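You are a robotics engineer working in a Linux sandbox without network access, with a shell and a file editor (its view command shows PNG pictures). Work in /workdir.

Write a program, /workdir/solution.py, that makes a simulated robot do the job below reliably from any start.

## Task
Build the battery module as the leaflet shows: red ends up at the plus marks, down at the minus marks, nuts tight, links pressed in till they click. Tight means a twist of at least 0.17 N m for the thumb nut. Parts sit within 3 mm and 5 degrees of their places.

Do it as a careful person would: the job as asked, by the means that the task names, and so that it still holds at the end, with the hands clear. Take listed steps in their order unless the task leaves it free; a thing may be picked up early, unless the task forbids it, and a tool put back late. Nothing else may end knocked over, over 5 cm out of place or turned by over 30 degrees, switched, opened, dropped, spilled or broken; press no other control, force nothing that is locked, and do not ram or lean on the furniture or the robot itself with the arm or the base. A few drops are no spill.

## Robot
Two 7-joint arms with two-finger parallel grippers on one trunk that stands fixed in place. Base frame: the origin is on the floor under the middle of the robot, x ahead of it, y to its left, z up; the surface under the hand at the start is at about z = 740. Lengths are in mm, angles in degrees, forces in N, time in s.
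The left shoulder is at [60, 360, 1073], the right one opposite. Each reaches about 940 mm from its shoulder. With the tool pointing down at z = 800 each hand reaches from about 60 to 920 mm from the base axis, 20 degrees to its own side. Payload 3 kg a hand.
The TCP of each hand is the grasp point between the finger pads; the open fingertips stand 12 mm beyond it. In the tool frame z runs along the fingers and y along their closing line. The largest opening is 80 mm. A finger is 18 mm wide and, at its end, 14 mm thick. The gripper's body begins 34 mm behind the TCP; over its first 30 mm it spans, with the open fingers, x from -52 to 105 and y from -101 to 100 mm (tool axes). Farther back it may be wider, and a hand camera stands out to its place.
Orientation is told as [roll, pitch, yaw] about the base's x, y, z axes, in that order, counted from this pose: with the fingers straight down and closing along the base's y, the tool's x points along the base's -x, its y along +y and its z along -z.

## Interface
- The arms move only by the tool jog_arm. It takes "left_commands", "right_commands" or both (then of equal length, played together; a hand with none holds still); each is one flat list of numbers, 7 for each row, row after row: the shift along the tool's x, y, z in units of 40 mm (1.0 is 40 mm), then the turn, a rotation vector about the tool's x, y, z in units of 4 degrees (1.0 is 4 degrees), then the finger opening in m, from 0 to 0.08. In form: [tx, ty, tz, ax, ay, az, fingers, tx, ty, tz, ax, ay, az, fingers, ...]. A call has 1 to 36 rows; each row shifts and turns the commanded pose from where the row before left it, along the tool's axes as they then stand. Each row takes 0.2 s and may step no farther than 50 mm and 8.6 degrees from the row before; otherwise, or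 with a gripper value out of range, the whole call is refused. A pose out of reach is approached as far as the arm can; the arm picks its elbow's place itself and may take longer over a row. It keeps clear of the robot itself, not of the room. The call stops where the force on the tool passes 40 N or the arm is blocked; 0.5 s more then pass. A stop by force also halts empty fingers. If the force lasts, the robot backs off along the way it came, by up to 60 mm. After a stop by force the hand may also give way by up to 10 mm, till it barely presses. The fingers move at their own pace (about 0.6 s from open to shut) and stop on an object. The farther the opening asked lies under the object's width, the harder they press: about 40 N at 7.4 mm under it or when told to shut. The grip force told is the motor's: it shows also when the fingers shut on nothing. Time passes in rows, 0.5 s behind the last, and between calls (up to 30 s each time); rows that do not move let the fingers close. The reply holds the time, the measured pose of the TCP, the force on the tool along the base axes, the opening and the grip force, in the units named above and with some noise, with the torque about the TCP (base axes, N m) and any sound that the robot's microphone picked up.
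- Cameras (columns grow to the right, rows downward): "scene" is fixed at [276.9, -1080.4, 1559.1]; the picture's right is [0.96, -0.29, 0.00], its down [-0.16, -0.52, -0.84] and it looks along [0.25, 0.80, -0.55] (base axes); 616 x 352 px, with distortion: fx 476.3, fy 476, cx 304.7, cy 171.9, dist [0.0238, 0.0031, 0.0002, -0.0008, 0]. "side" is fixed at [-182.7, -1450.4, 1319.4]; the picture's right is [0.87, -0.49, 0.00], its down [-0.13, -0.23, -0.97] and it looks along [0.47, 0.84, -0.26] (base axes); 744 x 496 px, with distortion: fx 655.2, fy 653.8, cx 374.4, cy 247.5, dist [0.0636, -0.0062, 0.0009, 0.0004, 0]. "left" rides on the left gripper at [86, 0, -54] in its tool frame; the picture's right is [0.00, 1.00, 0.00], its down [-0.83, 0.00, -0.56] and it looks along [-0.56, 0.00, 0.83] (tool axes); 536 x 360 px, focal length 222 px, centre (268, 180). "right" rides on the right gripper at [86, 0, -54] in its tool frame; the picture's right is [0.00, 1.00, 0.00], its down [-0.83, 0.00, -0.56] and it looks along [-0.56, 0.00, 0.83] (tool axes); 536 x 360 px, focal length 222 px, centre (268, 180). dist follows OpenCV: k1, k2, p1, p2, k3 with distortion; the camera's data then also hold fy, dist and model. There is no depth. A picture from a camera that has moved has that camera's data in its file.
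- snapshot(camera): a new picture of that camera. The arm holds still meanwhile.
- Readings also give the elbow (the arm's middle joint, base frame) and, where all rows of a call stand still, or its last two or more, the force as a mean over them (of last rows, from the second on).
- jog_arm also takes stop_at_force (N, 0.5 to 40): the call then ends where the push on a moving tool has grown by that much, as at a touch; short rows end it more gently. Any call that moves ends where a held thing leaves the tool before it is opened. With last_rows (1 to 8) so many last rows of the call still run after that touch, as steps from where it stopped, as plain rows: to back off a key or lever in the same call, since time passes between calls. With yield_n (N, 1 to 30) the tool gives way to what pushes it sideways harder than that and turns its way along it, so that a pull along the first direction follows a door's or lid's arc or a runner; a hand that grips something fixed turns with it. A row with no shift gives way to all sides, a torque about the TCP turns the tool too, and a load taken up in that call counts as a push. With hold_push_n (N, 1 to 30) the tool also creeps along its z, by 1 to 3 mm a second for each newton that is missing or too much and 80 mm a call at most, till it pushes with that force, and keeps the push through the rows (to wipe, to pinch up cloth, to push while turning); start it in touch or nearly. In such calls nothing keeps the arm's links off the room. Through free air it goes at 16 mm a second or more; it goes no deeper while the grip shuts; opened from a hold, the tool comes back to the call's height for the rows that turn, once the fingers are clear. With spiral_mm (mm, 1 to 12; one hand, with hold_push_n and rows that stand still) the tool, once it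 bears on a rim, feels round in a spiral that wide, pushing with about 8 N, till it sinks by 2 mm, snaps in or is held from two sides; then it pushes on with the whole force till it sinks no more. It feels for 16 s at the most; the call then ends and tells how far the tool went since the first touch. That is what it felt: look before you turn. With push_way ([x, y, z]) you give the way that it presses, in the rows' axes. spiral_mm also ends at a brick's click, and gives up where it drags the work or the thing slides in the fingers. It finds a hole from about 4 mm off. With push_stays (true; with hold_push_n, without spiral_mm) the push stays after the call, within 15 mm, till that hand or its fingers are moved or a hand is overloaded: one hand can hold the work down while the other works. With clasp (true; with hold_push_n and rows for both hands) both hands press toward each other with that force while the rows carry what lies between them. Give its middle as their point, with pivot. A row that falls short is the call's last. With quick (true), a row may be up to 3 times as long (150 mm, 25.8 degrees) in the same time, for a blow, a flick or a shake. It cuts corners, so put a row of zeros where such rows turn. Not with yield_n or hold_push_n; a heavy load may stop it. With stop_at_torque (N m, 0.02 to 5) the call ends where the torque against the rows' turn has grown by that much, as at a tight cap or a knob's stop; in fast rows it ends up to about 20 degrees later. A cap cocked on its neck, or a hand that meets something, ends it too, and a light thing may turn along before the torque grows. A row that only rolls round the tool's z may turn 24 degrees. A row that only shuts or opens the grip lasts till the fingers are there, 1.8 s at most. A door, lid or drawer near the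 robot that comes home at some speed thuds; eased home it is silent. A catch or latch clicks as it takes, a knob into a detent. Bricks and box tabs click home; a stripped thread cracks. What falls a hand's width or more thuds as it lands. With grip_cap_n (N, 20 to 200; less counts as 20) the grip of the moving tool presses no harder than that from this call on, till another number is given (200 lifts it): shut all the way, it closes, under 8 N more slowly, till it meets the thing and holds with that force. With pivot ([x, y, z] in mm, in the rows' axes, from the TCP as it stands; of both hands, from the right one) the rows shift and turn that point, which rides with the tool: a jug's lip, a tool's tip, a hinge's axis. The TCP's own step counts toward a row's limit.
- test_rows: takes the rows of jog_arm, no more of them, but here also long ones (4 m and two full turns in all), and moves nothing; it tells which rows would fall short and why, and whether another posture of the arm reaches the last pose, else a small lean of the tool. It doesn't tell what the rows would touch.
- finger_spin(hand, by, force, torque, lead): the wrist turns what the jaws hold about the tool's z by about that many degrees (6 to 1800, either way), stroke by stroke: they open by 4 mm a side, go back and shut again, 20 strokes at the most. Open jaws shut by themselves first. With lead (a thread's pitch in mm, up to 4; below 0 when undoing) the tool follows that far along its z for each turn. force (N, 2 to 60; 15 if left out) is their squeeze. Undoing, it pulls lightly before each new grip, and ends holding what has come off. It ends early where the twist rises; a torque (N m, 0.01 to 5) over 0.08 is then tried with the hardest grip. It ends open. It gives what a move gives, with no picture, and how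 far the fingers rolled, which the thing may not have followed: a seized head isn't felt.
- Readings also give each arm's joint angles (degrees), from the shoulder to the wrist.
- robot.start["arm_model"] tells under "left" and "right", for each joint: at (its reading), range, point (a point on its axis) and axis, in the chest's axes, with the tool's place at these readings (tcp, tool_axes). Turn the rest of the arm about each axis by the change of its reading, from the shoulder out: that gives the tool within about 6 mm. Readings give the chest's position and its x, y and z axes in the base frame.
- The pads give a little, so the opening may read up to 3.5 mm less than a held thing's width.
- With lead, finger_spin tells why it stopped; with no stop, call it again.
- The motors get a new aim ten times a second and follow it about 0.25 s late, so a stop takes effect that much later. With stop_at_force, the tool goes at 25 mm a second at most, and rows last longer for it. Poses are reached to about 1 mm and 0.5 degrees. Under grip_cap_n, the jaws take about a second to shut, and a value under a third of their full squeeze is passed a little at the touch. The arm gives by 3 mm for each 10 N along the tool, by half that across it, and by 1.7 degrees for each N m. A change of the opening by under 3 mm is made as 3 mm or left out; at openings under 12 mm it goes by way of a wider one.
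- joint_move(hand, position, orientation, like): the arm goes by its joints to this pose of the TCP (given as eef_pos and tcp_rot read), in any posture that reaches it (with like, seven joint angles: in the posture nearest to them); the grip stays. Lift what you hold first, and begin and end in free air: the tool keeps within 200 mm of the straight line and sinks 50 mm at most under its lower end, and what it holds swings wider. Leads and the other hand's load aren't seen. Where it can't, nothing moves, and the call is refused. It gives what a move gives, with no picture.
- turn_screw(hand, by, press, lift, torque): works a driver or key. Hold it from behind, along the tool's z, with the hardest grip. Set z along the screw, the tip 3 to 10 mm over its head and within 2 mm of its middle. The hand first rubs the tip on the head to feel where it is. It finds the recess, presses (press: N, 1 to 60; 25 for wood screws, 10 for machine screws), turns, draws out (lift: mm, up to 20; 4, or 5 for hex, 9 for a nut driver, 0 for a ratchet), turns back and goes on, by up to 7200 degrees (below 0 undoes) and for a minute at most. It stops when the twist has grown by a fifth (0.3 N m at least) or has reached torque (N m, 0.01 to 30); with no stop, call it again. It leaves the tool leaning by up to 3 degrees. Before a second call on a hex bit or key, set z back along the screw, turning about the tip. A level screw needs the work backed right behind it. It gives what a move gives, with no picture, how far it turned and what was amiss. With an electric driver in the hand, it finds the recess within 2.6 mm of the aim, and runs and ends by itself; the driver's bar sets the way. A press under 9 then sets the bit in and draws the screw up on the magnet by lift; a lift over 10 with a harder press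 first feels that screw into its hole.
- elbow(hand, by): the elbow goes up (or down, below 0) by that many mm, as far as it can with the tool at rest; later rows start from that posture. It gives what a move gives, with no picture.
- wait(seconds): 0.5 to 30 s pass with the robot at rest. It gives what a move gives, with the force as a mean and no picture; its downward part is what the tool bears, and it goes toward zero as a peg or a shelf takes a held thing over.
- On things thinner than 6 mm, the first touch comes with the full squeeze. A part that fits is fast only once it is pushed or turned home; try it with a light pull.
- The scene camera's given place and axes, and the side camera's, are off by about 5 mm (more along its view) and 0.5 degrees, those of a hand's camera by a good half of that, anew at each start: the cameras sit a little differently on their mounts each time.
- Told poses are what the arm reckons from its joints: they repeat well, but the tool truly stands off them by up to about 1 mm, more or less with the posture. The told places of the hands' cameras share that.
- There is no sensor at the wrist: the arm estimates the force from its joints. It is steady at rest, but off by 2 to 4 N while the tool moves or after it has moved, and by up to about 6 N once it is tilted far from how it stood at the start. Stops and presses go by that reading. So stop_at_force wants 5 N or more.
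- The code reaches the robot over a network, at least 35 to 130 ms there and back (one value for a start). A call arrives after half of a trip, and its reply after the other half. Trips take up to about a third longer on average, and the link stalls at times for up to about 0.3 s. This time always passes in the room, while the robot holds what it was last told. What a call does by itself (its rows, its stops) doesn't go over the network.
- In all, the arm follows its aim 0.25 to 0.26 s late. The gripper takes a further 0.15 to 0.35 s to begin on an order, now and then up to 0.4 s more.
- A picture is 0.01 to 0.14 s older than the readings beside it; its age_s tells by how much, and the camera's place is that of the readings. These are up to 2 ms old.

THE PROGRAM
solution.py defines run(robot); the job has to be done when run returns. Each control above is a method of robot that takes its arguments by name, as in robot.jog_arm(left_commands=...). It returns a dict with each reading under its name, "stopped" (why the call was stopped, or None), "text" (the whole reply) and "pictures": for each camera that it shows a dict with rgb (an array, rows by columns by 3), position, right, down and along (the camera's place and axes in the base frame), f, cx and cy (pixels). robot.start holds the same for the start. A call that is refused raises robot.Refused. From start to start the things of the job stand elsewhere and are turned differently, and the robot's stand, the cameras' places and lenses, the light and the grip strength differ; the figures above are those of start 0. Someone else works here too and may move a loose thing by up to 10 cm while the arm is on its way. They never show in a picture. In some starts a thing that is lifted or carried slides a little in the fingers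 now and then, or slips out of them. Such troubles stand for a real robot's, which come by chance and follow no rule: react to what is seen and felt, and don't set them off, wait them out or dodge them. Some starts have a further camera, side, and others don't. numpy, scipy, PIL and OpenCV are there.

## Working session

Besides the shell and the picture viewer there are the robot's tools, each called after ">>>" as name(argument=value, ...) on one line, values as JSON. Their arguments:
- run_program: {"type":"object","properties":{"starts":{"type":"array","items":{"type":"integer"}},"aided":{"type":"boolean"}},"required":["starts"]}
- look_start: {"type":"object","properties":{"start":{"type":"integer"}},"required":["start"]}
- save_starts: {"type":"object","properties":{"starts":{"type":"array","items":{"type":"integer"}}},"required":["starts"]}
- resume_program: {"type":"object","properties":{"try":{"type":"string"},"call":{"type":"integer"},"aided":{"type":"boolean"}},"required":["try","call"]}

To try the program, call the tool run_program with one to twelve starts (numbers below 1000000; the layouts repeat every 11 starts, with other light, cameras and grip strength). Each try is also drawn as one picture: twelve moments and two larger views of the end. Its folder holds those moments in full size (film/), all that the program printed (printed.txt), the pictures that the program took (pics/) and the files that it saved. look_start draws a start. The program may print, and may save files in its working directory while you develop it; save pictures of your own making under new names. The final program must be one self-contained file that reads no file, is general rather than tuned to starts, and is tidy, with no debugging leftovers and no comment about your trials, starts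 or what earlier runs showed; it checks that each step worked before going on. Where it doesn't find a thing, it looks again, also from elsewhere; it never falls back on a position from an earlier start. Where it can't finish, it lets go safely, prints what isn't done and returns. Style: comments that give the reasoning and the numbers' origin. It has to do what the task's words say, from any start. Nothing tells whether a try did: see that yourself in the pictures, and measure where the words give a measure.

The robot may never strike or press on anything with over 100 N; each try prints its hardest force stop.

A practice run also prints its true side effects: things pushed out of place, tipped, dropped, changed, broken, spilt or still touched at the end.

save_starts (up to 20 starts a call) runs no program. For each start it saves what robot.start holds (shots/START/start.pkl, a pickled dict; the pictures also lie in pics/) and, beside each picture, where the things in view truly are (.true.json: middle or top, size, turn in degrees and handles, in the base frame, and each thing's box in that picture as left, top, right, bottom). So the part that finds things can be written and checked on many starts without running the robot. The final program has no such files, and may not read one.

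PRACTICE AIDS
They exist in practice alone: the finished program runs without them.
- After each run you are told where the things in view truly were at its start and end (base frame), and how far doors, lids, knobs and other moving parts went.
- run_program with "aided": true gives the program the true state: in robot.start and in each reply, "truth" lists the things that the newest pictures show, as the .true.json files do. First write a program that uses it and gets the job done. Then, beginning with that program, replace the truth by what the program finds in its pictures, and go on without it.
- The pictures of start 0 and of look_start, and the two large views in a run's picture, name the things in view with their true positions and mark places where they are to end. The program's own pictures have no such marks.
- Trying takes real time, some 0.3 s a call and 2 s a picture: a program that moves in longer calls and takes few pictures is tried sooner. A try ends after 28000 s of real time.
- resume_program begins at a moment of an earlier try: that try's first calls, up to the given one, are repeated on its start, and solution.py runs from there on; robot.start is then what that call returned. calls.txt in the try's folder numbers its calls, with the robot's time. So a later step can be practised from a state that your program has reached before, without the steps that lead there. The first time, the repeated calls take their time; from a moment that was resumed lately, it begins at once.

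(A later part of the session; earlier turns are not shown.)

>>> run_program(starts=[44,45,48,50,51,52,53,58,55,56,57], aided=true)

```text
start 44: the program ran to its end; ended at 1531 s after 781 calls; force stops 0; side effects: none; picture: runs/025_start44/film.png
truly, at the start (base frame, mm): lithium cell middle [820.0, 248.0, 775.0], turned 160.0 degrees; lithium cell middle [818.0, 129.0, 775.0], turned 54.0 degrees; lithium cell middle [640.0, 93.0, 780.0], turned -90.0 degrees; lithium cell middle [750.0, 177.0, 780.0], turned -90.0 degrees; lithium cell middle [789.0, 35.0, 775.0], turned -61.0 degrees; lithium cell middle [750.0, 93.0, 780.0], turned -90.0 degrees; top frame middle [534.0, -29.0, 747.0], turned 40.0 degrees; thumb nut middle [575.0, -384.0, 748.0], turned -82.0 degrees; thumb nut middle [813.0, -242.0, 748.0], turned -20.0 degrees; cell link middle [652.0, -283.0, 748.0], turned -161.0 degrees; cell link middle [723.0, -274.0, 748.0], turned -18.0 degrees; cell link middle [821.0, -191.0, 748.0], turned 180.0 degrees
truly, at the end (base frame, mm): lithium cell middle [720.0, -138.0, 789.0], turned 163.0 degrees; lithium cell middle [720.0, -87.0, 789.0], turned -7.0 degrees; lithium cell middle [720.0, -112.0, 789.0], turned -56.0 degrees; lithium cell middle [720.0, -165.0, 789.0], turned 180.0 degrees; lithium cell middle [720.0, -34.0, 789.0], turned -16.0 degrees; lithium cell middle [720.0, -61.0, 789.0], turned -119.0 degrees; top frame middle [720.0, -99.0, 823.0], turned 90.0 degrees; thumb nut middle [720.0, -2.0, 839.0], turned -18.0 degrees; thumb nut middle [720.0, -198.0, 839.0], turned 98.0 degrees; cell link middle [720.0, -99.0, 836.0], turned -90.0 degrees; cell link middle [720.0, -47.0, 836.0], turned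 90.0 degrees; cell link middle [720.0, -151.0, 836.0], turned 90.0 degrees
cell 1: the link was let go for the test
cell 4: the cell slipped out of the fingers
top frame: the top frame was let go for the test
top frame: the top frame was let go for the test
left thumb nut: the thumb nut was let go for the test
link 5-6: the link slipped out of the fingers
The battery module is built.

start 45: the program ran to its end; ended at 1530 s after 764 calls; force stops 0; side effects: none; picture: runs/025_start45/film.png
truly, at the start (base frame, mm): lithium cell middle [444.0, 225.0, 775.0], turned 97.0 degrees; lithium cell middle [586.0, 53.0, 775.0], turned 142.0 degrees; lithium cell middle [590.0, 243.0, 780.0], turned -90.0 degrees; lithium cell middle [700.0, 327.0, 780.0], turned -90.0 degrees; lithium cell middle [560.0, 399.0, 775.0], turned 75.0 degrees; lithium cell middle [700.0, 243.0, 780.0], turned -90.0 degrees; top frame middle [472.0, 162.0, 747.0], turned -7.0 degrees; thumb nut middle [555.0, -235.0, 748.0], turned 19.0 degrees; thumb nut middle [486.0, -241.0, 748.0], turned -80.0 degrees; cell link middle [488.0, 56.0, 748.0], turned 12.0 degrees; cell link middle [552.0, -82.0, 748.0], turned -110.0 degrees; cell link middle [664.0, -170.0, 751.0], turned -62.0 degrees; leaflet middle [874.0, -62.0, 873.0], turned -96.0 degrees
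truly, at the end (base frame, mm): lithium cell middle [670.0, 63.0, 789.0], turned 27.0 degrees; lithium cell middle [670.0, 115.0, 789.0], turned 46.0 degrees; lithium cell middle [670.0, 37.0, 789.0], turned -87.0 degrees; lithium cell middle [670.0, -15.0, 789.0], turned -90.0 degrees; lithium cell middle [670.0, 11.0, 789.0], turned 75.0 degrees; lithium cell middle [670.0, 89.0, 789.0], turned -105.0 degrees; top frame middle [670.0, 50.0, 823.0], turned -90.0 degrees; thumb nut middle [670.0, -48.0, 839.0], turned 75.0 degrees; thumb nut middle [670.0, 148.0, 839.0], turned -148.0 degrees; cell link middle [670.0, -2.0, 836.0], turned -90.0 degrees; cell link middle [670.0, 50.0, 836.0], turned -90.0 degrees; cell link middle [670.0, 102.0, 836.0], turned -90.0 degrees
cell 1: the cell was let go for the test
cell 3: the cell was let go for the test
top frame: the top frame was let go for the test
top frame: the top frame was let go for the test
left thumb nut: the thumb nut slipped out of the fingers
left thumb nut: the thumb nut was let go for the test
link 1-2: the link slipped out of the fingers
The battery module is built.

start 48: the program ran to its end; ended at 1484 s after 752 calls; force stops 0; side effects: none; picture: runs/025_start48/film.png
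truly, at the start (base frame, mm): lithium cell middle [761.0, 28.0, 775.0], turned 56.0 degrees; lithium cell middle [524.0, 124.0, 775.0], turned 104.0 degrees; lithium cell middle [590.0, 193.0, 780.0], turned -90.0 degrees; lithium cell middle [700.0, 277.0, 780.0], turned -90.0 degrees; lithium cell middle [761.0, 137.0, 775.0], turned -43.0 degrees; lithium cell middle [700.0, 193.0, 780.0], turned -90.0 degrees; top frame middle [500.0, -53.0, 747.0], turned -128.0 degrees; thumb nut middle [715.0, -323.0, 748.0], turned -179.0 degrees; thumb nut middle [767.0, -218.0, 748.0], turned 53.0 degrees; cell link middle [471.0, -191.0, 748.0], turned -103.0 degrees; cell link middle [625.0, -209.0, 751.0], turned -110.0 degrees; cell link middle [712.0, -162.0, 748.0], turned 97.0 degrees
truly, at the end (base frame, mm): lithium cell middle [670.0, 65.0, 789.0], turned 101.0 degrees; lithium cell middle [670.0, -39.0, 789.0], turned 104.0 degrees; lithium cell middle [670.0, -13.0, 789.0], turned -90.0 degrees; lithium cell middle [670.0, -64.0, 789.0], turned 169.0 degrees; lithium cell middle [670.0, 13.0, 789.0], turned -110.0 degrees; lithium cell middle [670.0, 39.0, 789.0], turned -101.0 degrees; top frame middle [670.0, 0.0, 823.0], turned -90.0 degrees; thumb nut middle [670.0, 98.0, 839.0], turned 64.0 degrees; thumb nut middle [670.0, -98.0, 839.0], turned 17.0 degrees; cell link middle [670.0, 0.0, 836.0], turned -90.0 degrees; cell link middle [670.0, 52.0, 836.0], turned -90.0 degrees; cell link middle [670.0, -52.0, 836.0], turned 90.0 degrees
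cell 6: the cell was let go for the test
left thumb nut: the thumb nut was let go for the test
link 5-6: the link slipped out of the fingers
link 5-6: the link was let go for the test
link 5-6: the link slipped out of the fingers
The battery module is built.

start 50: the program ran to its end; ended at 1760 s after 896 calls; force stops 0; side effects: none; picture: runs/025_start50/film.png
truly, at the start (base frame, mm): lithium cell middle [496.0, -121.0, 775.0], turned -82.0 degrees; lithium cell middle [801.0, 97.0, 775.0], turned 43.0 degrees; lithium cell middle [590.0, 93.0, 780.0], turned -90.0 degrees; lithium cell middle [700.0, 177.0, 780.0], turned -90.0 degrees; lithium cell middle [553.0, 42.0, 775.0], turned -167.0 degrees; lithium cell middle [700.0, 93.0, 780.0], turned -90.0 degrees; top frame middle [756.0, -192.0, 747.0], turned 94.0 degrees; thumb nut middle [447.0, -261.0, 748.0], turned 93.0 degrees; thumb nut middle [589.0, -376.0, 748.0], turned -87.0 degrees; cell link middle [469.0, -196.0, 748.0], turned 159.0 degrees; cell link middle [667.0, -321.0, 748.0], turned 166.0 degrees; cell link middle [610.0, -255.0, 748.0], turned -62.0 degrees
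truly, at the end (base frame, mm): lithium cell middle [670.0, -138.0, 789.0], turned 7.0 degrees; lithium cell middle [670.0, -35.0, 789.0], turned 88.0 degrees; lithium cell middle [670.0, -113.0, 789.0], turned 0.0 degrees; lithium cell middle [670.0, -165.0, 789.0], turned 150.0 degrees; lithium cell middle [670.0, -87.0, 789.0], turned -107.0 degrees; lithium cell middle [670.0, -61.0, 789.0], turned 165.0 degrees; top frame middle [798.0, -118.0, 758.0], turned 88.0 degrees; thumb nut middle [447.0, -261.0, 748.0], turned 93.0 degrees; thumb nut middle [589.0, -376.0, 748.0], turned -87.0 degrees; cell link middle [469.0, -196.0, 748.0], turned 159.0 degrees; cell link middle [667.0, -321.0, 748.0], turned 166.0 degrees; cell link middle [610.0, -255.0, 748.0], turned -62.0 degrees
top frame: the top frame was let go for the test
top frame: no top frame is found
top frame: no top frame can be taken
top frame: no top frame can be taken
top frame: no top frame is found
top frame: no top frame can be taken
top frame: no top frame can be taken
top frame: no top frame is found
top frame: no top frame is found
top frame: no top frame is found
Giving up: ten tries have failed. Not done: top frame, right thumb nut, left thumb nut, link 1-2, link 3-4, link 5-6

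start 51: the program ran to its end; ended at 1516 s after 732 calls; force stops 0; side effects: none; picture: runs/025_start51/film.png
truly, at the start (base frame, mm): lithium cell middle [769.0, 44.0, 775.0], turned -156.0 degrees; lithium cell middle [488.0, 55.0, 775.0], turned -154.0 degrees; lithium cell middle [590.0, 93.0, 780.0], turned -90.0 degrees; lithium cell middle [700.0, 177.0, 780.0], turned -90.0 degrees; lithium cell middle [750.0, -65.0, 775.0], turned 117.0 degrees; lithium cell middle [700.0, 93.0, 780.0], turned -90.0 degrees; top frame middle [463.0, -93.0, 747.0], turned -83.0 degrees; thumb nut middle [599.0, -379.0, 748.0], turned 17.0 degrees; thumb nut middle [781.0, -369.0, 748.0], turned 98.0 degrees; cell link middle [482.0, -313.0, 748.0], turned -176.0 degrees; cell link middle [580.0, -218.0, 748.0], turned 25.0 degrees; cell link middle [759.0, -119.0, 748.0], turned -153.0 degrees
truly, at the end (base frame, mm): 
cell 3: the cell was let go for the test
top frame: the top frame was let go for the test
top frame: the top frame was let go for the test
link 1-2: the link was let go for the test
The battery module is built.

start 52: the program ran to its end; ended at 1517 s after 771 calls; force stops 0; side effects: none; picture: runs/025_start52/film.png
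truly, at the start (base frame, mm): lithium cell middle [865.0, 114.0, 775.0], turned -84.0 degrees; lithium cell middle [603.0, 282.0, 775.0], turned -114.0 degrees; lithium cell middle [690.0, 193.0, 780.0], turned -90.0 degrees; lithium cell middle [800.0, 277.0, 780.0], turned -90.0 degrees; lithium cell middle [949.0, 277.0, 775.0], turned 59.0 degrees; lithium cell middle [800.0, 193.0, 780.0], turned -90.0 degrees; top frame middle [599.0, 80.0, 747.0], turned 110.0 degrees; thumb nut middle [758.0, -338.0, 748.0], turned 41.0 degrees; thumb nut middle [633.0, -325.0, 748.0], turned -78.0 degrees; cell link middle [649.0, -93.0, 748.0], turned 74.0 degrees; cell link middle [705.0, -186.0, 748.0], turned -100.0 degrees; cell link middle [869.0, -163.0, 748.0], turned -49.0 degrees
truly, at the end (base frame, mm): lithium cell middle [1029.0, 235.0, 751.0], turned 170.0 degrees; lithium cell middle [770.0, 65.0, 789.0], turned -177.0 degrees; lithium cell middle [770.0, 39.0, 789.0], turned 180.0 degrees; lithium cell middle [770.0, -13.0, 789.0], turned -78.0 degrees; lithium cell middle [770.0, 13.0, 789.0], turned 179.0 degrees; lithium cell middle [770.0, -39.0, 789.0], turned 29.0 degrees; top frame middle [599.0, 80.0, 747.0], turned 110.0 degrees; thumb nut middle [758.0, -338.0, 748.0], turned 41.0 degrees; thumb nut middle [633.0, -325.0, 748.0], turned -78.0 degrees; cell link middle [649.0, -93.0, 748.0], turned 74.0 degrees; cell link middle [705.0, -186.0, 748.0], turned -100.0 degrees; cell link middle [482.0, 0.0, 751.0], turned -90.0 degrees
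cell 1: the cell was let go for the test
cell 1: the cell was let go for the test
cell 6: no cell can be taken
cell 6: no cell can be taken
cell 6: no cell can be taken
cell 6: no cell can be taken
cell 6: no cell can be taken
cell 6: no cell can be taken
cell 6: no cell can be taken
cell 6: no cell can be taken
cell 6: no cell can be taken
cell 6: no cell can be taken
Giving up: ten tries have failed. Not done: cell 6, top frame, right thumb nut, left thumb nut, link 1-2, link 3-4, link 5-6

start 53: the program ran to its end; ended at 1619 s after 816 calls; force stops 0; side effects: none; picture: runs/025_start53/film.png
truly, at the start (base frame, mm): lithium cell middle [753.0, -6.0, 775.0], turned -2.0 degrees; lithium cell middle [584.0, 76.0, 775.0], turned 101.0 degrees; lithium cell middle [590.0, 193.0, 780.0], turned -90.0 degrees; lithium cell middle [700.0, 277.0, 780.0], turned -90.0 degrees; lithium cell middle [415.0, 209.0, 775.0], turned -47.0 degrees; lithium cell middle [700.0, 193.0, 780.0], turned -90.0 degrees; top frame middle [486.0, -20.0, 747.0], turned 104.0 degrees; thumb nut middle [447.0, -174.0, 748.0], turned -41.0 degrees; thumb nut middle [757.0, -337.0, 748.0], turned -152.0 degrees; cell link middle [595.0, -257.0, 748.0], turned 54.0 degrees; cell link middle [632.0, -175.0, 748.0], turned -153.0 degrees; cell link middle [754.0, -146.0, 748.0], turned 156.0 degrees
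truly, at the end (base frame, mm): lithium cell middle [670.0, 65.0, 789.0], turned 99.0 degrees; lithium cell middle [670.0, 13.0, 789.0], turned 131.0 degrees; lithium cell middle [670.0, -13.0, 789.0], turned -90.0 degrees; lithium cell middle [670.0, -65.0, 789.0], turned -90.0 degrees; lithium cell middle [670.0, -39.0, 789.0], turned -47.0 degrees; lithium cell middle [670.0, 39.0, 789.0], turned -105.0 degrees; top frame middle [670.0, 0.0, 823.0], turned -90.0 degrees; thumb nut middle [670.0, 98.0, 839.0], turned -56.0 degrees; thumb nut middle [670.0, -98.0, 839.0], turned -100.0 degrees; cell link middle [670.0, 0.0, 836.0], turned -90.0 degrees; cell link middle [670.0, 52.0, 836.0], turned -90.0 degrees; cell link middle [670.0, -52.0, 836.0], turned -90.0 degrees
cell 1: the cell slipped out of the fingers
top frame: the top frame was let go for the test
top frame: the top frame was let go for the test
top frame: the top frame slipped out of the fingers
right thumb nut: the thumb nut was let go for the test
left thumb nut: the thumb nut slipped out of the fingers
link 5-6: the link slipped out of the fingers
The battery module is built.

start 58: the program ran to its end; ended at 1606 s after 799 calls; force stops 0; side effects: none; picture: runs/025_start58/film.png
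truly, at the start (base frame, mm): lithium cell middle [668.0, 102.0, 775.0], turned 161.0 degrees; lithium cell middle [778.0, 340.0, 775.0], turned 9.0 degrees; lithium cell middle [690.0, 193.0, 780.0], turned -90.0 degrees; lithium cell middle [800.0, 277.0, 780.0], turned -90.0 degrees; lithium cell middle [901.0, 382.0, 775.0], turned 152.0 degrees; lithium cell middle [800.0, 193.0, 780.0], turned -90.0 degrees; top frame middle [557.0, 83.0, 747.0], turned 77.0 degrees; thumb nut middle [574.0, -154.0, 748.0], turned 107.0 degrees; thumb nut middle [757.0, -268.0, 748.0], turned 12.0 degrees; cell link middle [673.0, -134.0, 748.0], turned 39.0 degrees; cell link middle [669.0, -58.0, 748.0], turned -179.0 degrees; cell link middle [754.0, -161.0, 748.0], turned -153.0 degrees
truly, at the end (base frame, mm): lithium cell middle [770.0, 65.0, 789.0], turned 99.0 degrees; lithium cell middle [770.0, 13.0, 789.0], turned 84.0 degrees; lithium cell middle [770.0, -13.0, 789.0], turned -90.0 degrees; lithium cell middle [770.0, -65.0, 789.0], turned -75.0 degrees; lithium cell middle [770.0, -39.0, 789.0], turned 109.0 degrees; lithium cell middle [770.0, 39.0, 789.0], turned -135.0 degrees; top frame middle [770.0, 0.0, 823.0], turned 90.0 degrees; thumb nut middle [770.0, 98.0, 839.0], turned -13.0 degrees; thumb nut middle [770.0, -98.0, 839.0], turned -100.0 degrees; cell link middle [770.0, 52.0, 836.0], turned 90.0 degrees; cell link middle [770.0, -52.0, 836.0], turned 90.0 degrees; cell link middle [770.0, 0.0, 836.0], turned -90.0 degrees
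cell 5: the cell was let go for the test
top frame: the top frame was let go for the test
top frame: the top frame was let go for the test
right thumb nut: the thumb nut was let go for the test
link 1-2: the link was let go for the test
The battery module is built.

start 55: the program ran to its end; ended at 525 s after 301 calls; force stops 0; side effects: none; picture: runs/025_start55/film.png
truly, at the start (base frame, mm): lithium cell middle [820.0, 248.0, 775.0], turned 160.0 degrees; lithium cell middle [818.0, 129.0, 775.0], turned 54.0 degrees; lithium cell middle [640.0, 93.0, 780.0], turned -90.0 degrees; lithium cell middle [750.0, 177.0, 780.0], turned -90.0 degrees; lithium cell middle [789.0, 35.0, 775.0], turned -61.0 degrees; lithium cell middle [750.0, 93.0, 780.0], turned -90.0 degrees; top frame middle [534.0, -29.0, 747.0], turned 40.0 degrees; thumb nut middle [575.0, -384.0, 748.0], turned -82.0 degrees; thumb nut middle [813.0, -242.0, 748.0], turned -20.0 degrees; cell link middle [652.0, -283.0, 748.0], turned -161.0 degrees; cell link middle [723.0, -274.0, 748.0], turned -18.0 degrees; cell link middle [821.0, -191.0, 748.0], turned 180.0 degrees
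truly, at the end (base frame, mm): lithium cell middle [720.0, -139.0, 789.0], turned 160.0 degrees; lithium cell middle [720.0, -87.0, 789.0], turned -4.0 degrees; lithium cell middle [720.0, -113.0, 789.0], turned 0.0 degrees; lithium cell middle [772.0, -341.0, 751.0], turned -9.0 degrees; lithium cell middle [720.0, -35.0, 789.0], turned -16.0 degrees; lithium cell middle [720.0, -61.0, 789.0], turned -118.0 degrees; top frame middle [534.0, -29.0, 747.0], turned 40.0 degrees; thumb nut middle [575.0, -384.0, 748.0], turned -82.0 degrees; thumb nut middle [648.0, -352.0, 753.0], turned -66.0 degrees; cell link middle [652.0, -283.0, 748.0], turned -161.0 degrees; cell link middle [723.0, -274.0, 748.0], turned -18.0 degrees; cell link middle [591.0, -140.0, 748.0], turned 29.0 degrees; leaflet middle [964.0, -50.0, 873.0], turned -88.0 degrees
cell 6: the cell was let go for the test
cell 6: the cell was let go for the test
cell 6: jog_arm is refused: 0.08009999999999999 is not a number from 0 to 0.08
cell 6: jog_arm is refused: 0.08009999999999999 is not a number from 0 to 0.08
cell 6: jog_arm is refused: 0.08009999999999999 is not a number from 0 to 0.08
cell 6: jog_arm is refused: 0.08009999999999999 is not a number from 0 to 0.08
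cell 6: jog_arm is refused: 0.08009999999999999 is not a number from 0 to 0.08
cell 6: jog_arm is refused: 0.08009999999999999 is not a number from 0 to 0.08
cell 6: jog_arm is refused: 0.08009999999999999 is not a number from 0 to 0.08
cell 6: jog_arm is refused: 0.08009999999999999 is not a number from 0 to 0.08
Giving up: ten tries have failed. Not done: cell 6, top frame, right thumb nut, left thumb nut, link 1-2, link 3-4, link 5-6
The hands are not clear: jog_arm is refused: 0.08009999999999999 is not a number from 0 to 0.08
The hands are not clear: jog_arm is refused: 0.08009999999999999 is not a number from 0 to 0.08

start 56: the program ran to its end; ended at 1507 s after 712 calls; force stops 0; side effects: none; picture: runs/025_start56/film.png
truly, at the start (base frame, mm): lithium cell middle [444.0, 226.0, 775.0], turned 97.0 degrees; lithium cell middle [586.0, 53.0, 775.0], turned 142.0 degrees; lithium cell middle [590.0, 243.0, 780.0], turned -90.0 degrees; lithium cell middle [700.0, 327.0, 780.0], turned -90.0 degrees; lithium cell middle [560.0, 400.0, 775.0], turned 75.0 degrees; lithium cell middle [700.0, 243.0, 780.0], turned -90.0 degrees; top frame middle [472.0, 162.0, 747.0], turned -7.0 degrees; thumb nut middle [555.0, -235.0, 748.0], turned 19.0 degrees; thumb nut middle [486.0, -241.0, 748.0], turned -80.0 degrees; cell link middle [488.0, 57.0, 748.0], turned 12.0 degrees; cell link middle [552.0, -82.0, 748.0], turned -110.0 degrees; cell link middle [664.0, -170.0, 751.0], turned -62.0 degrees; leaflet middle [874.0, -62.0, 873.0], turned -96.0 degrees
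truly, at the end (base frame, mm): lithium cell middle [670.0, 63.0, 789.0], turned 117.0 degrees; lithium cell middle [670.0, 115.0, 789.0], turned 122.0 degrees; lithium cell middle [670.0, 37.0, 789.0], turned -90.0 degrees; lithium cell middle [670.0, -15.0, 789.0], turned -61.0 degrees; lithium cell middle [670.0, 11.0, 789.0], turned 75.0 degrees; lithium cell middle [670.0, 89.0, 789.0], turned -103.0 degrees; top frame middle [670.0, 50.0, 823.0], turned -90.0 degrees; thumb nut middle [670.0, -48.0, 839.0], turned 76.0 degrees; thumb nut middle [670.0, 148.0, 839.0], turned -111.0 degrees; cell link middle [670.0, 50.0, 836.0], turned -90.0 degrees; cell link middle [670.0, -2.0, 836.0], turned -90.0 degrees; cell link middle [669.0, 102.0, 836.0], turned -90.0 degrees
cell 6: the cell was let go for the test
top frame: the top frame was let go for the test
top frame: the top frame was let go for the test
link 3-4: the link was let go for the test
The battery module is built.

start 57: the program ran to its end; ended at 1356 s after 659 calls; force stops 0; side effects: none; picture: runs/025_start57/film.png
truly, at the start (base frame, mm): lithium cell middle [579.0, 183.0, 775.0], turned -20.0 degrees; lithium cell middle [647.0, 139.0, 775.0], turned -34.0 degrees; lithium cell middle [640.0, 243.0, 780.0], turned -90.0 degrees; lithium cell middle [750.0, 327.0, 780.0], turned -90.0 degrees; lithium cell middle [695.0, 213.0, 775.0], turned -22.0 degrees; lithium cell middle [750.0, 243.0, 780.0], turned -90.0 degrees; top frame middle [476.0, 92.0, 747.0], turned -168.0 degrees; thumb nut middle [752.0, -302.0, 748.0], turned 124.0 degrees; thumb nut middle [720.0, -195.0, 748.0], turned -142.0 degrees; cell link middle [628.0, 13.0, 748.0], turned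 -98.0 degrees; cell link middle [649.0, -118.0, 748.0], turned 46.0 degrees; cell link middle [729.0, -127.0, 748.0], turned 108.0 degrees
truly, at the end (base frame, mm): 
cell 5: the cell was let go for the test
right thumb nut: the thumb nut was let go for the test
link 1-2: the link was let go for the test
The battery module is built.
```

```bash
cd /workdir; for d in runs/024_start{46,49,54} runs/025_start*; do echo == $d; awk '/DROPPED top|frame slipped/{print substr($0,1,60); f=1} f&&/found top frame/{print "      " $0; f=0}' $d/log.txt; done; grep -E "move|DROPPED|TROUBLE|close#" runs/025_start55/log.txt | tail -28 | cut -c1-190
```

```text
== runs/024_start46
 824.0 DROPPED top frame [529.  91. 792.] left joints allow 
       870.6   found top frame [503.4  86.4 747.4] tilt 0.3 yaw -150.2
 891.4 DROPPED top frame [509.  78. 780.] left joints allow 
       940.7   found top frame [506.8  75.4 747.2] tilt 0.0 yaw 4.6
 970.9 TROUBLE the top frame slipped out of the fingers
      1017.5   found top frame [506.6  72.7 747.3] tilt 0.3 yaw -174.9
== runs/024_start49
 629.1 DROPPED top frame [748.  72. 877.] left joints allow 
       681.7   found top frame [677.2  29.7 747. ] tilt 0.4 yaw 82.3
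 701.7 DROPPED top frame [770. -50. 933.] right joints allow
       752.3   found top frame [670.9  57.2 746.8] tilt 0.5 yaw -89.8
== runs/024_start54
 597.0 DROPPED top frame [733.  40. 877.] left joints allow 
       647.4   found top frame [682.4  27.5 747.1] tilt 0.2 yaw 83.5
== runs/025_start44
 590.0 DROPPED top frame [553. -44. 791.] right joints allow
       637.7   found top frame [539.  -32.4 747.2] tilt 0.3 yaw -133.5
 662.8 DROPPED top frame [557.  -4. 838.] left joints allow 
       710.1   found top frame [536.5 -31.4 747.6] tilt 0.2 yaw 47.8
== runs/025_start45
 511.2 DROPPED top frame [474. 138. 780.] left joints allow 
       561.9   found top frame [469.5 148.  747.1] tilt 0.2 yaw -17.3
 589.9 DROPPED top frame [509. 134. 809.] left joints allow 
       639.7   found top frame [493.3 140.3 747.2] tilt 0.2 yaw -160.8
== runs/025_start48
== runs/025_start50
 402.5 DROPPED top frame [ 674. -220.  911.] right joints al
       680.8   found top frame [696.5 -77.9 746.2] tilt 179.2 yaw 89.8
== runs/025_start51
 621.8 DROPPED top frame [581. -95. 833.] right joints allow
       669.4   found top frame [550.3 -94.4 746.9] tilt 0.3 yaw -84.3
 695.5 DROPPED top frame [660. -69. 943.] right joints allow
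       744.4   found top frame [ 502.2 -117.   747.1] tilt 0.2 yaw 129.0
== runs/025_start52
== runs/025_start53
 437.6 DROPPED top frame [513. -15. 789.] left joints allow 
       490.8   found top frame [494.5 -17.7 747. ] tilt 0.2 yaw 105.2
 511.7 DROPPED top frame [631.  -5. 876.] right joints allow
       565.9   found top frame [527.7 -21.3 747.1] tilt 179.9 yaw 109.9
 595.0 TROUBLE the top frame slipped out of the fingers
       644.7   found top frame [509.1 -23.4 746.9] tilt 180.0 yaw -86.5
== runs/025_start55
== runs/025_start56
 612.3 DROPPED top frame [527.  98. 824.] left joints allow 
       659.4   found top frame [507.5 104.2 747.9] tilt 0.0 yaw -54.9
 685.0 DROPPED top frame [606.  59. 876.] right joints allow
       737.5   found top frame [580.8  70.3 748. ] tilt 0.2 yaw 102.1
== runs/025_start57
== runs/025_start58
 419.6 DROPPED top frame [727.  29. 876.] left joints allow 
       472.1   found top frame [645.7   5.6 756.8] tilt 172.1 yaw -88.2
 511.7 DROPPED top frame [541.  73. 832.] left joints allow 
       560.7   found top frame [577.9  42.4 746.9] tilt 179.9 yaw 94.7
 308.6   close#22 cell q 0.79 [819.8 249.5 775. ] tilt 0.0 yaw 96.4 moved [-1.6  2.  -0. ]
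 335.2   check#24 cell q 0.80 [ 720.8 -139.7  788.2] tilt 0.5 yaw 89.9 moved [-0.1 -0.1 -0.8]
 335.2   move left cell pick [750.9  92.4 809. ] lean 6 yaw -60 open 37.0 -> SEAT [721.  -61.6 818. ] lean 6 yaw -90
 341.4   close#25 cell q 0.85 [750.7  93.4 780. ] tilt 180.0 yaw -59.0 moved [-0.2  1.   0. ]
 363.9   check#27 cell q 0.72 [720.7 -61.5 789.1] tilt 179.6 yaw 89.9 moved [-0.3  0.1  0.1]
 372.2     TEXT joint_move 
 372.2   move right cell pick [640.9  92.7 809. ] lean 0 yaw -0 open 37.0 -> SEAT [ 720.9 -113.6  818. ] lean 0 yaw 90
 379.9   close#28 cell q 0.78 [640.7  92.3 780. ] tilt 180.0 yaw -114.3 moved [-0.2 -0.4  0. ]
 402.4   check#30 cell q 0.70 [ 721.8 -114.   790.8] tilt 178.1 yaw 89.9 moved [ 0.9 -0.4  1.8]
 412.0     TEXT joint_move 
 412.0   move left cell pick [750.9 176.5 809. ] lean 21 yaw 30 open 37.0 -> SEAT [ 720.8 -165.6  818. ] lean 21 yaw -60
 418.4   close#31 cell q 0.90 [749.7 175.9 780. ] tilt 180.0 yaw -133.2 moved [-1.2 -0.6  0. ]
 425.7 DROPPED cell [ 751. -129.  908.] left joints allow a turn about the tool's z of: [210.0, -130.0] | heard: thud
 425.7 TROUBLE the cell was let go for the test
 438.9     TEXT joint_move 
 461.8     TEXT joint_move 
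 479.9   move right cell pick [854.9 -23.4 757.7] lean 33 yaw 182 open 80.0 -> table [ 514.9 -262.9  755.7] lean 12 yaw 150
 499.7   close#40 cell q 0.74 [855.3 -23.2 750.5] tilt 90.0 yaw 1.7 moved [-0.   0.2 -0.3]
 507.0 DROPPED cell [ 717. -352.  791.] right joints allow a turn about the tool's z of: [310.0, -80.0]
 507.0 TROUBLE the cell was let go for the test
 515.0 TROUBLE jog_arm is refused: 0.08009999999999999 is not a number from 0 to 0.08
 516.1 TROUBLE jog_arm is refused: 0.08009999999999999 is not a number from 0 to 0.08
 517.2 TROUBLE jog_arm is refused: 0.08009999999999999 is not a number from 0 to 0.08
 518.4 TROUBLE jog_arm is refused: 0.08009999999999999 is not a number from 0 to 0.08
 519.5 TROUBLE jog_arm is refused: 0.08009999999999999 is not a number from 0 to 0.08
 520.7 TROUBLE jog_arm is refused: 0.08009999999999999 is not a number from 0 to 0.08
 521.8 TROUBLE jog_arm is refused: 0.08009999999999999 is not a number from 0 to 0.08
 522.9 TROUBLE jog_arm is refused: 0.08009999999999999 is not a number from 0 to 0.08
```

View /workdir/runs/025_start50/film.png

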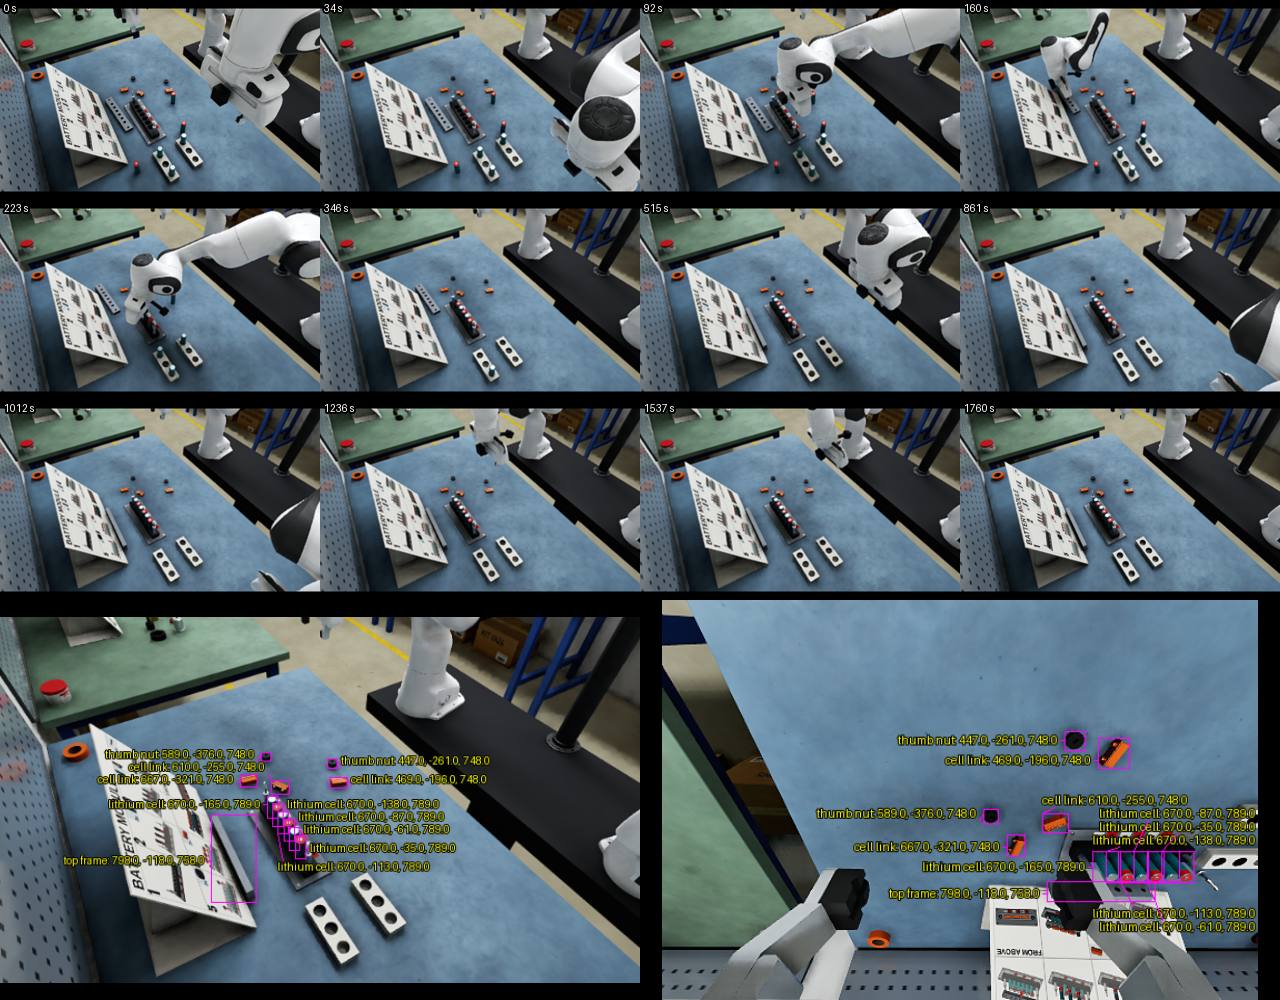

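```bash
cd /workdir; grep -E "move .*frame|top frame|TROUBLE" runs/025_start53/log.txt | grep -v cand | sed -n 4,40p | cut -c1-190; echo; grep -l crack runs/*/log.txt; grep -h "heard" runs/02[2-5]*/log.txt | sed 's/.*heard: //' | sort | uniq -c | sort -rn | head; grep -h pushed runs/02[2-5]*/log.txt | awk '{print $3,$6}' | sort | uniq -c; grep -h "  twist" runs/02[2-5]*/log.txt | awk '{print $3}' | sort | uniq -c; cat w/off.py
```

```text
 424.7   move left top frame pick [484.8 -20.  754. ] lean 0 yaw -76 open 52.0 -> SEAT [669.1  -0.5 830.2] lean 0 yaw -90
 429.5   close#41 top frame q 0.95 [484.5 -19.9 747.4] tilt 0.0 yaw -76.5 moved [-0.3  0.1  0.4]
 437.6 DROPPED top frame [513. -15. 789.] left joints allow a turn about the tool's z of: [200.0, -200.0]
 437.6 TROUBLE the top frame was let go for the test
 490.8   found top frame [494.5 -17.7 747. ] tilt 0.2 yaw 105.2
 490.8   move right top frame pick [494.5 -17.7 754. ] lean 0 yaw 105 open 52.0 -> SEAT [669.1  -0.5 830.2] lean 0 yaw 90
 504.2   close#50 top frame q 0.95 [494.7 -18.  747.2] tilt 0.1 yaw 105.1 moved [ 0.2 -0.3  0.3]
 511.7 DROPPED top frame [631.  -5. 876.] right joints allow a turn about the tool's z of: [210.0, -170.0] | heard: thud
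 511.7 TROUBLE the top frame was let go for the test
 565.9   found top frame [527.7 -21.3 747.1] tilt 179.9 yaw 109.9
 565.9   move right top frame pick [527.7 -21.3 756. ] lean 15 yaw 110 open 52.0 -> table [423.6  31.7 851. ] lean 75 yaw 120
 585.3   close#59 top frame q 0.72 [528.2 -21.5 747. ] tilt 179.9 yaw 109.9 moved [ 0.5 -0.2 -0. ]
 595.0 TROUBLE the top frame slipped out of the fingers
 644.7   found top frame [509.1 -23.4 746.9] tilt 180.0 yaw -86.5
 644.7   move right top frame pick [510.9 -53.  756.6] lean 21 yaw 94 open 52.0 -> table [427.6  34.6 821.2] lean 69 yaw 150
 663.9   close#68 top frame q 0.69 [509.5 -23.6 746.8] tilt 179.7 yaw -86.5 moved [ 0.4 -0.2 -0. ]
 677.2   load#69 top frame share 0.25 shift(tool) [ 0.76  0.33 -2.07] turn [ 0.18 -3.66 -0.44]
 685.1   move right top frame pick [411.1  44.2 851. ] lean 69 yaw 150 open 52.0 -> table [419.1  39.5 756.6] lean 21 yaw 150
 695.6   close#70 top frame q 0.74 [420.9  38.3 851. ] tilt 90.1 yaw -78.2 moved [ 1.8 -1.2 -0. ]
 708.7   load#71 top frame share 0.96 shift(tool) [-0.51 -0.02  0.69] turn [-0.11 -0.12 -0.11]
 724.2   move left top frame pick [419.1  39.5 754. ] lean 0 yaw -30 open 52.0 -> SEAT [669.1  -0.5 829.9] lean 0 yaw -90
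 730.8   close#72 top frame q 0.95 [419.8  39.5 747.5] tilt 0.0 yaw 150.1 moved [ 0.7 -0.   0.2]
 742.9   load#73 top frame share 0.90 shift(tool) [ 0.24 -0.04  0.13] turn [0.14 0.13 0.22]
 749.5   fit_in top frame left -0.6 [0.11 0.04] 
 753.7   check#74 top frame q 0.78 [669.3  -0.5 822.6] tilt 0.2 yaw 89.7 moved [ 0.1 -0.  -0.6]
 774.4 TROUBLE the thumb nut was let go for the test
 827.0   found top frame [669.1  -0.5 823.2] tilt 0.0 yaw 90.0
1078.0 TROUBLE the thumb nut slipped out of the fingers
1128.4   found top frame [669.1  -0.5 823.2] tilt 0.0 yaw 90.0
1521.7 TROUBLE the link slipped out of the fingers
1570.1   found top frame [669.1  -0.5 823.2] tilt 0.0 yaw 90.0

     83 snap']
     76 snap
     29 thud
      4 thud, thud
      4 thud']
     74 14 False
      3 14 True
      5 21 False
     69 21 True
      1 26 False
      4 26 True
      1 30 False
      4 False
    168 True
import sys; ARGS=sys.argv[1:]; sys.argv=['x','a','b']
exec(open('/workdir/w/dry.py').read().split("if __name__")[0])
def job_at(st):
    job=Job(R()); f=lambda L:[Thing(SH[n],p) for n,p in L]
    job.holder=Thing(holder_shape(),st['holder']); job.scenery,job.built,job.loose=f(st['scenery']),f(st['built']),f(st['loose'])
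    job.list_goals(np.array([0,1,0,1,0,1],bool)); job.goals=job.goals[len(job.built):]; job.park=lambda but=None:0
    return job
def states(run): return pickle.load(open(f'/workdir/runs/{run}/states.pkl','rb'))
def topmap(things,name='',tools=(),sc=2,c=(740,0)):
    im=np.full((700,1000,3),255,np.uint8)
    P=lambda p:np.c_[500-sc*(p[:,1]-c[1]),350-sc*(p[:,0]-c[0])].astype(np.int32)
    C={'cell':(150,150,0),'link':(0,120,255),'thumb nut':(0,0,0)}
    for t in things:
        for p in t.shape.solids: cv2.polylines(im,[cv2.convexHull(P(carry(t.pose,p.corners)))],True,C.get(t.shape.name,(120,120,120)),1,cv2.LINE_AA)
    for T,o in tools:
        for b in hand_boxes(o)[:11]: cv2.polylines(im,[cv2.convexHull(P(carry(T,block(*b).corners)))],True,(0,0,255),1,cv2.LINE_AA)
    cv2.putText(im,name,(40,30),0,1,(0,0,255),2)
    return im
```

```bash
cd /workdir; f=$(grep -l "pushed 30" runs/02[2-5]*/log.txt); echo $f; grep -B32 -A12 "pushed 30" $f | cut -c1-250
```

```text
runs/025_start57/log.txt
1302.4     TEXT elbow left hand out of reach, approached as far as the arm can: row 1
1302.4     elbow left [-9.9, -35.1, -1.6, 155.3, -1.2, 59.8, -10.5] [-53.1, 343.1, 1378.9] [ 0.5 -0.3  0.3  0.   0.  -0.1]
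1303.3     go l [ 410.4  412.1 1037.9] [-0.  0. -5.] miss [ 0.4 -0.4  0.1 -0.2  0.  -0.4] w 23.2 F [-1.  0. -1.] j [0, 57, -13]   
1308.0     go l [591.8  90.5 806.5] [  0.  -3. -91.] miss [ 1.  -0.2 -0.3  0.1 -0.  -0.1] w 29.2 F [-1.  0. -0.] j [-8, 30, -60]   
1308.0   close#82 link q 0.84 [590.3  90.7 751.5] tilt 0.0 yaw 89.4 moved [-0.4  0.  -0.1]
1309.2     go l [590.6  91.  806.4] [  0.  -3. -91.] miss [ 0.2  0.3 -0.3  0.1 -0.  -0.2] w 29.2 F [0. 1. 0.] j [-8, 30, -60]   
1310.8     go l [590.   90.5 781.3] [ -0.  -3. -90.] miss [-0.4 -0.2 -0.4  0.2  0.1  0.3] w 29.2 F [-2. -0.  1.] j [-8, 27, -59] {'stop_at_force': 10}  
1312.1     go l [590.7  90.8 762.1] [ -0.  -3. -90.] miss [0.3 0.1 0.4 0.2 0.1 0.3] w 29.2 F [-2.  0.  1.] j [-9, 26, -59] {'stop_at_force': 10}  
1313.5     go l [591.   91.3 763.1] [  0.  -3. -91.] miss [ 0.5  0.6  1.2 -0.2 -0.  -0.2] w 14.3 F [-1. -0.  3.] j [-9, 26, -59]   
1314.3     TEXT elbow left hand out of reach, approached as far as the arm can: row 1
1314.3     elbow left [14.9, 38.0, 10.9, 116.1, -8.9, 25.5, -59.3] [306.1, 279.1, 1272.1] [ 0.5  0.6  1.2 -0.2  0.1 -0.2]
1318.3     go l [720.5  -0.3 868.4] [  0.  -3. -90.] miss [-0.1  0.5  0.6 -0.  -0.2 -0.2] w 14.3 F [-1. -1. -1.] j [-8, 55, -58]   
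1319.3     go l [720.7  -0.5 864.3] [  0.  -3. -90.] miss [ 0.1  0.3  0.5 -0.1 -0.3 -0.2] w 14.3 F [-2. -0.  0.] j [-8, 54, -58] {'stop_at_force': 10}  
1320.2     go l [720.9  -0.4 860.3] [ -0.  -3. -90.] miss [ 0.3  0.4  0.5 -0.   0.2  0.2] w 14.3 F [ 1. -1. -1.] j [-8, 55, -58] {'stop_at_force': 10}  
1321.2     go l [720.8  -0.5 856.5] [ -0.  -3. -90.] miss [ 0.2  0.3 -0.3 -0.   0.2  0.2] w 14.3 F [ 0. -1.  0.] j [-8, 54, -58] {'stop_at_force': 10}  
1322.8     go l [720.6  -0.7 850.2] [ -0.  -3. -90.] miss [-0.1 -0.1  5.2 -0.   0.2  0.1] w 14.3 F [-0. -1. -1.] j [-8, 54, -58] {'stop_at_force': 8} stopped in row 4 (left hand): the force on the tool changed by as much 
1322.8   fit_in link 5-6 left 2.4 [-0.05  0.09] 
1338.2     TEXT jog_arm left joints allow a turn about the tool's z of: [170.0, -200.0] | the left tool went since the first touch: [-0.3, 0.4, -0.9] | stopped in row 4 (left hand): it sank and bears again, or is held from two sides; the commanded po
1338.2     go l [720.2  -0.2 849. ] [  1.  -4. -91.] miss [-0.4  0.5 -1.2 -0.5 -1.3 -1. ] w 14.3 F [-0. -1.  1.] j [-9, 52, -58] {'hold_push_n': 10, 'push_way': [0.05407881298477531, 0.0052283018901741855, 0.9985229826325998], 'spiral_mm': 4} stopped
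1338.2   spiral link 5-6 left 1.2 [-0.45  0.59] left joints allow a turn about the tool's z of: [170.0, -200.0] | the left tool went since the first touch: [-0.3, 0.4, -0.9] | stopped in row 4 (left hand): it sank and bears again, or is held from t
1338.2 MARK call 647
1339.6     TEXT jog_arm left joints allow a turn about the tool's z of: [170.0, -200.0]
1339.6     go l [720.3  -0.4 848.2] [  1.  -3. -91.] miss [ 0.1 -0.2 -0.8  0.3  0.1  0.1] w 14.3 F [-5.  2. 14.] j [-9, 52, -58] {'hold_push_n': 14, 'push_way': [0.06279051952931337, -0.017417968099802575, 0.9978747241234811]}  
1339.6   pushed 14 left 0.40 False
1341.0     TEXT jog_arm left joints allow a turn about the tool's z of: [170.0, -200.0]
1341.0     go l [720.3  -0.5 848.1] [  1.  -3. -91.] miss [ 0.  -0.1 -0.1  0.1 -0.   0.1] w 14.3 F [-8.  3. 20.] j [-9, 52, -58] {'hold_push_n': 21, 'push_way': [0.05756402695956727, -0.015681271699216025, 0.998218653661658]}  
1341.0   pushed 21 left 0.29 False
1342.3     TEXT jog_arm left joints allow a turn about the tool's z of: [170.0, -200.0]
1342.3     go l [720.3  -0.6 848.1] [  1.  -3. -91.] miss [ 0.  -0.1  0.   0.1 -0.   0. ] w 14.3 F [-10.   3.  27.] j [-9, 52, -58] {'hold_push_n': 26, 'push_way': [0.055821504993163795, -0.0156828259000631, 0.998317589022695]}  
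1342.3   pushed 26 left 0.29 False
1343.7     TEXT jog_arm left joints allow a turn about the tool's z of: [170.0, -200.0]
1343.7     go l [720.4  -0.6 848. ] [  1.  -3. -91.] miss [ 0.1  0.  -0.1  0.1 -0.1  0. ] w 14.3 F [-11.   3.  30.] j [-9, 52, -58] {'hold_push_n': 30, 'push_way': [0.054078812984775286, -0.015684332328302675, 0.9984134833352225]}  
1343.7   pushed 30 left 0.19 False
1345.0     TEXT jog_arm left joints allow a turn about the tool's z of: [170.0, -200.0]
1345.0     go l [720.5   0.  848.9] [  1.  -4. -91.] miss [ 0.1  0.6  0.9 -0.7  0.1 -0.2] w 14.0 F [-1. -2.  3.] j [-9, 52, -59] {'hold_push_n': 3, 'push_way': [0.052335956242943835, -0.01742848852081216, 0.9984774386394599]}  
1347.0     go l [720.5  -0.1 849.1] [  1.  -4. -91.] miss [ 0.  -0.1  0.2  0.1 -0.1  0. ] w 23.0 F [-0. -1. -1.] j [-9, 52, -58]   
1347.9     go l [720.4  -0.1 866.7] [  1.  -4. -91.] miss [-0.1 -0.1 -2.2  0.1 -0.1  0.1] w 23.0 F [-0. -0. -3.] j [-9, 53, -58]   
1348.9     go l [720.3   0.2 891.8] [  1.  -4. -91.] miss [-0.1  0.2 -1.   0.  -0.1 -0. ] w 23.0 F [-2. -1. -2.] j [-9, 55, -59]   
1348.9   check#83 link q 0.86 [721.2  -1.  838.1] tilt 0.2 yaw 89.8 moved [0.6 0.4 1.9]
1350.0     TEXT elbow left hand out of reach, approached as far as the arm can: row 1
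1350.0     elbow left [18.5, 47.4, 13.4, 75.9, -8.6, 55.4, -58.6] [326.2, 251.0, 1228.0] [-0.2  0.3 -0.3  0.  -0.  -0. ]
1355.3     go l [ 399.   429.  1050.1] [0. 0. 0.] miss [-1.  -1.   0.1  0.1  0.1  0.1] w 23.0 F [-0. -2. -1.] j [-2, 60, -10]   
1356.1     TEXT joint_move 
1356.1 MARK call 659
1356.1 wall 2313 cpu 143
```

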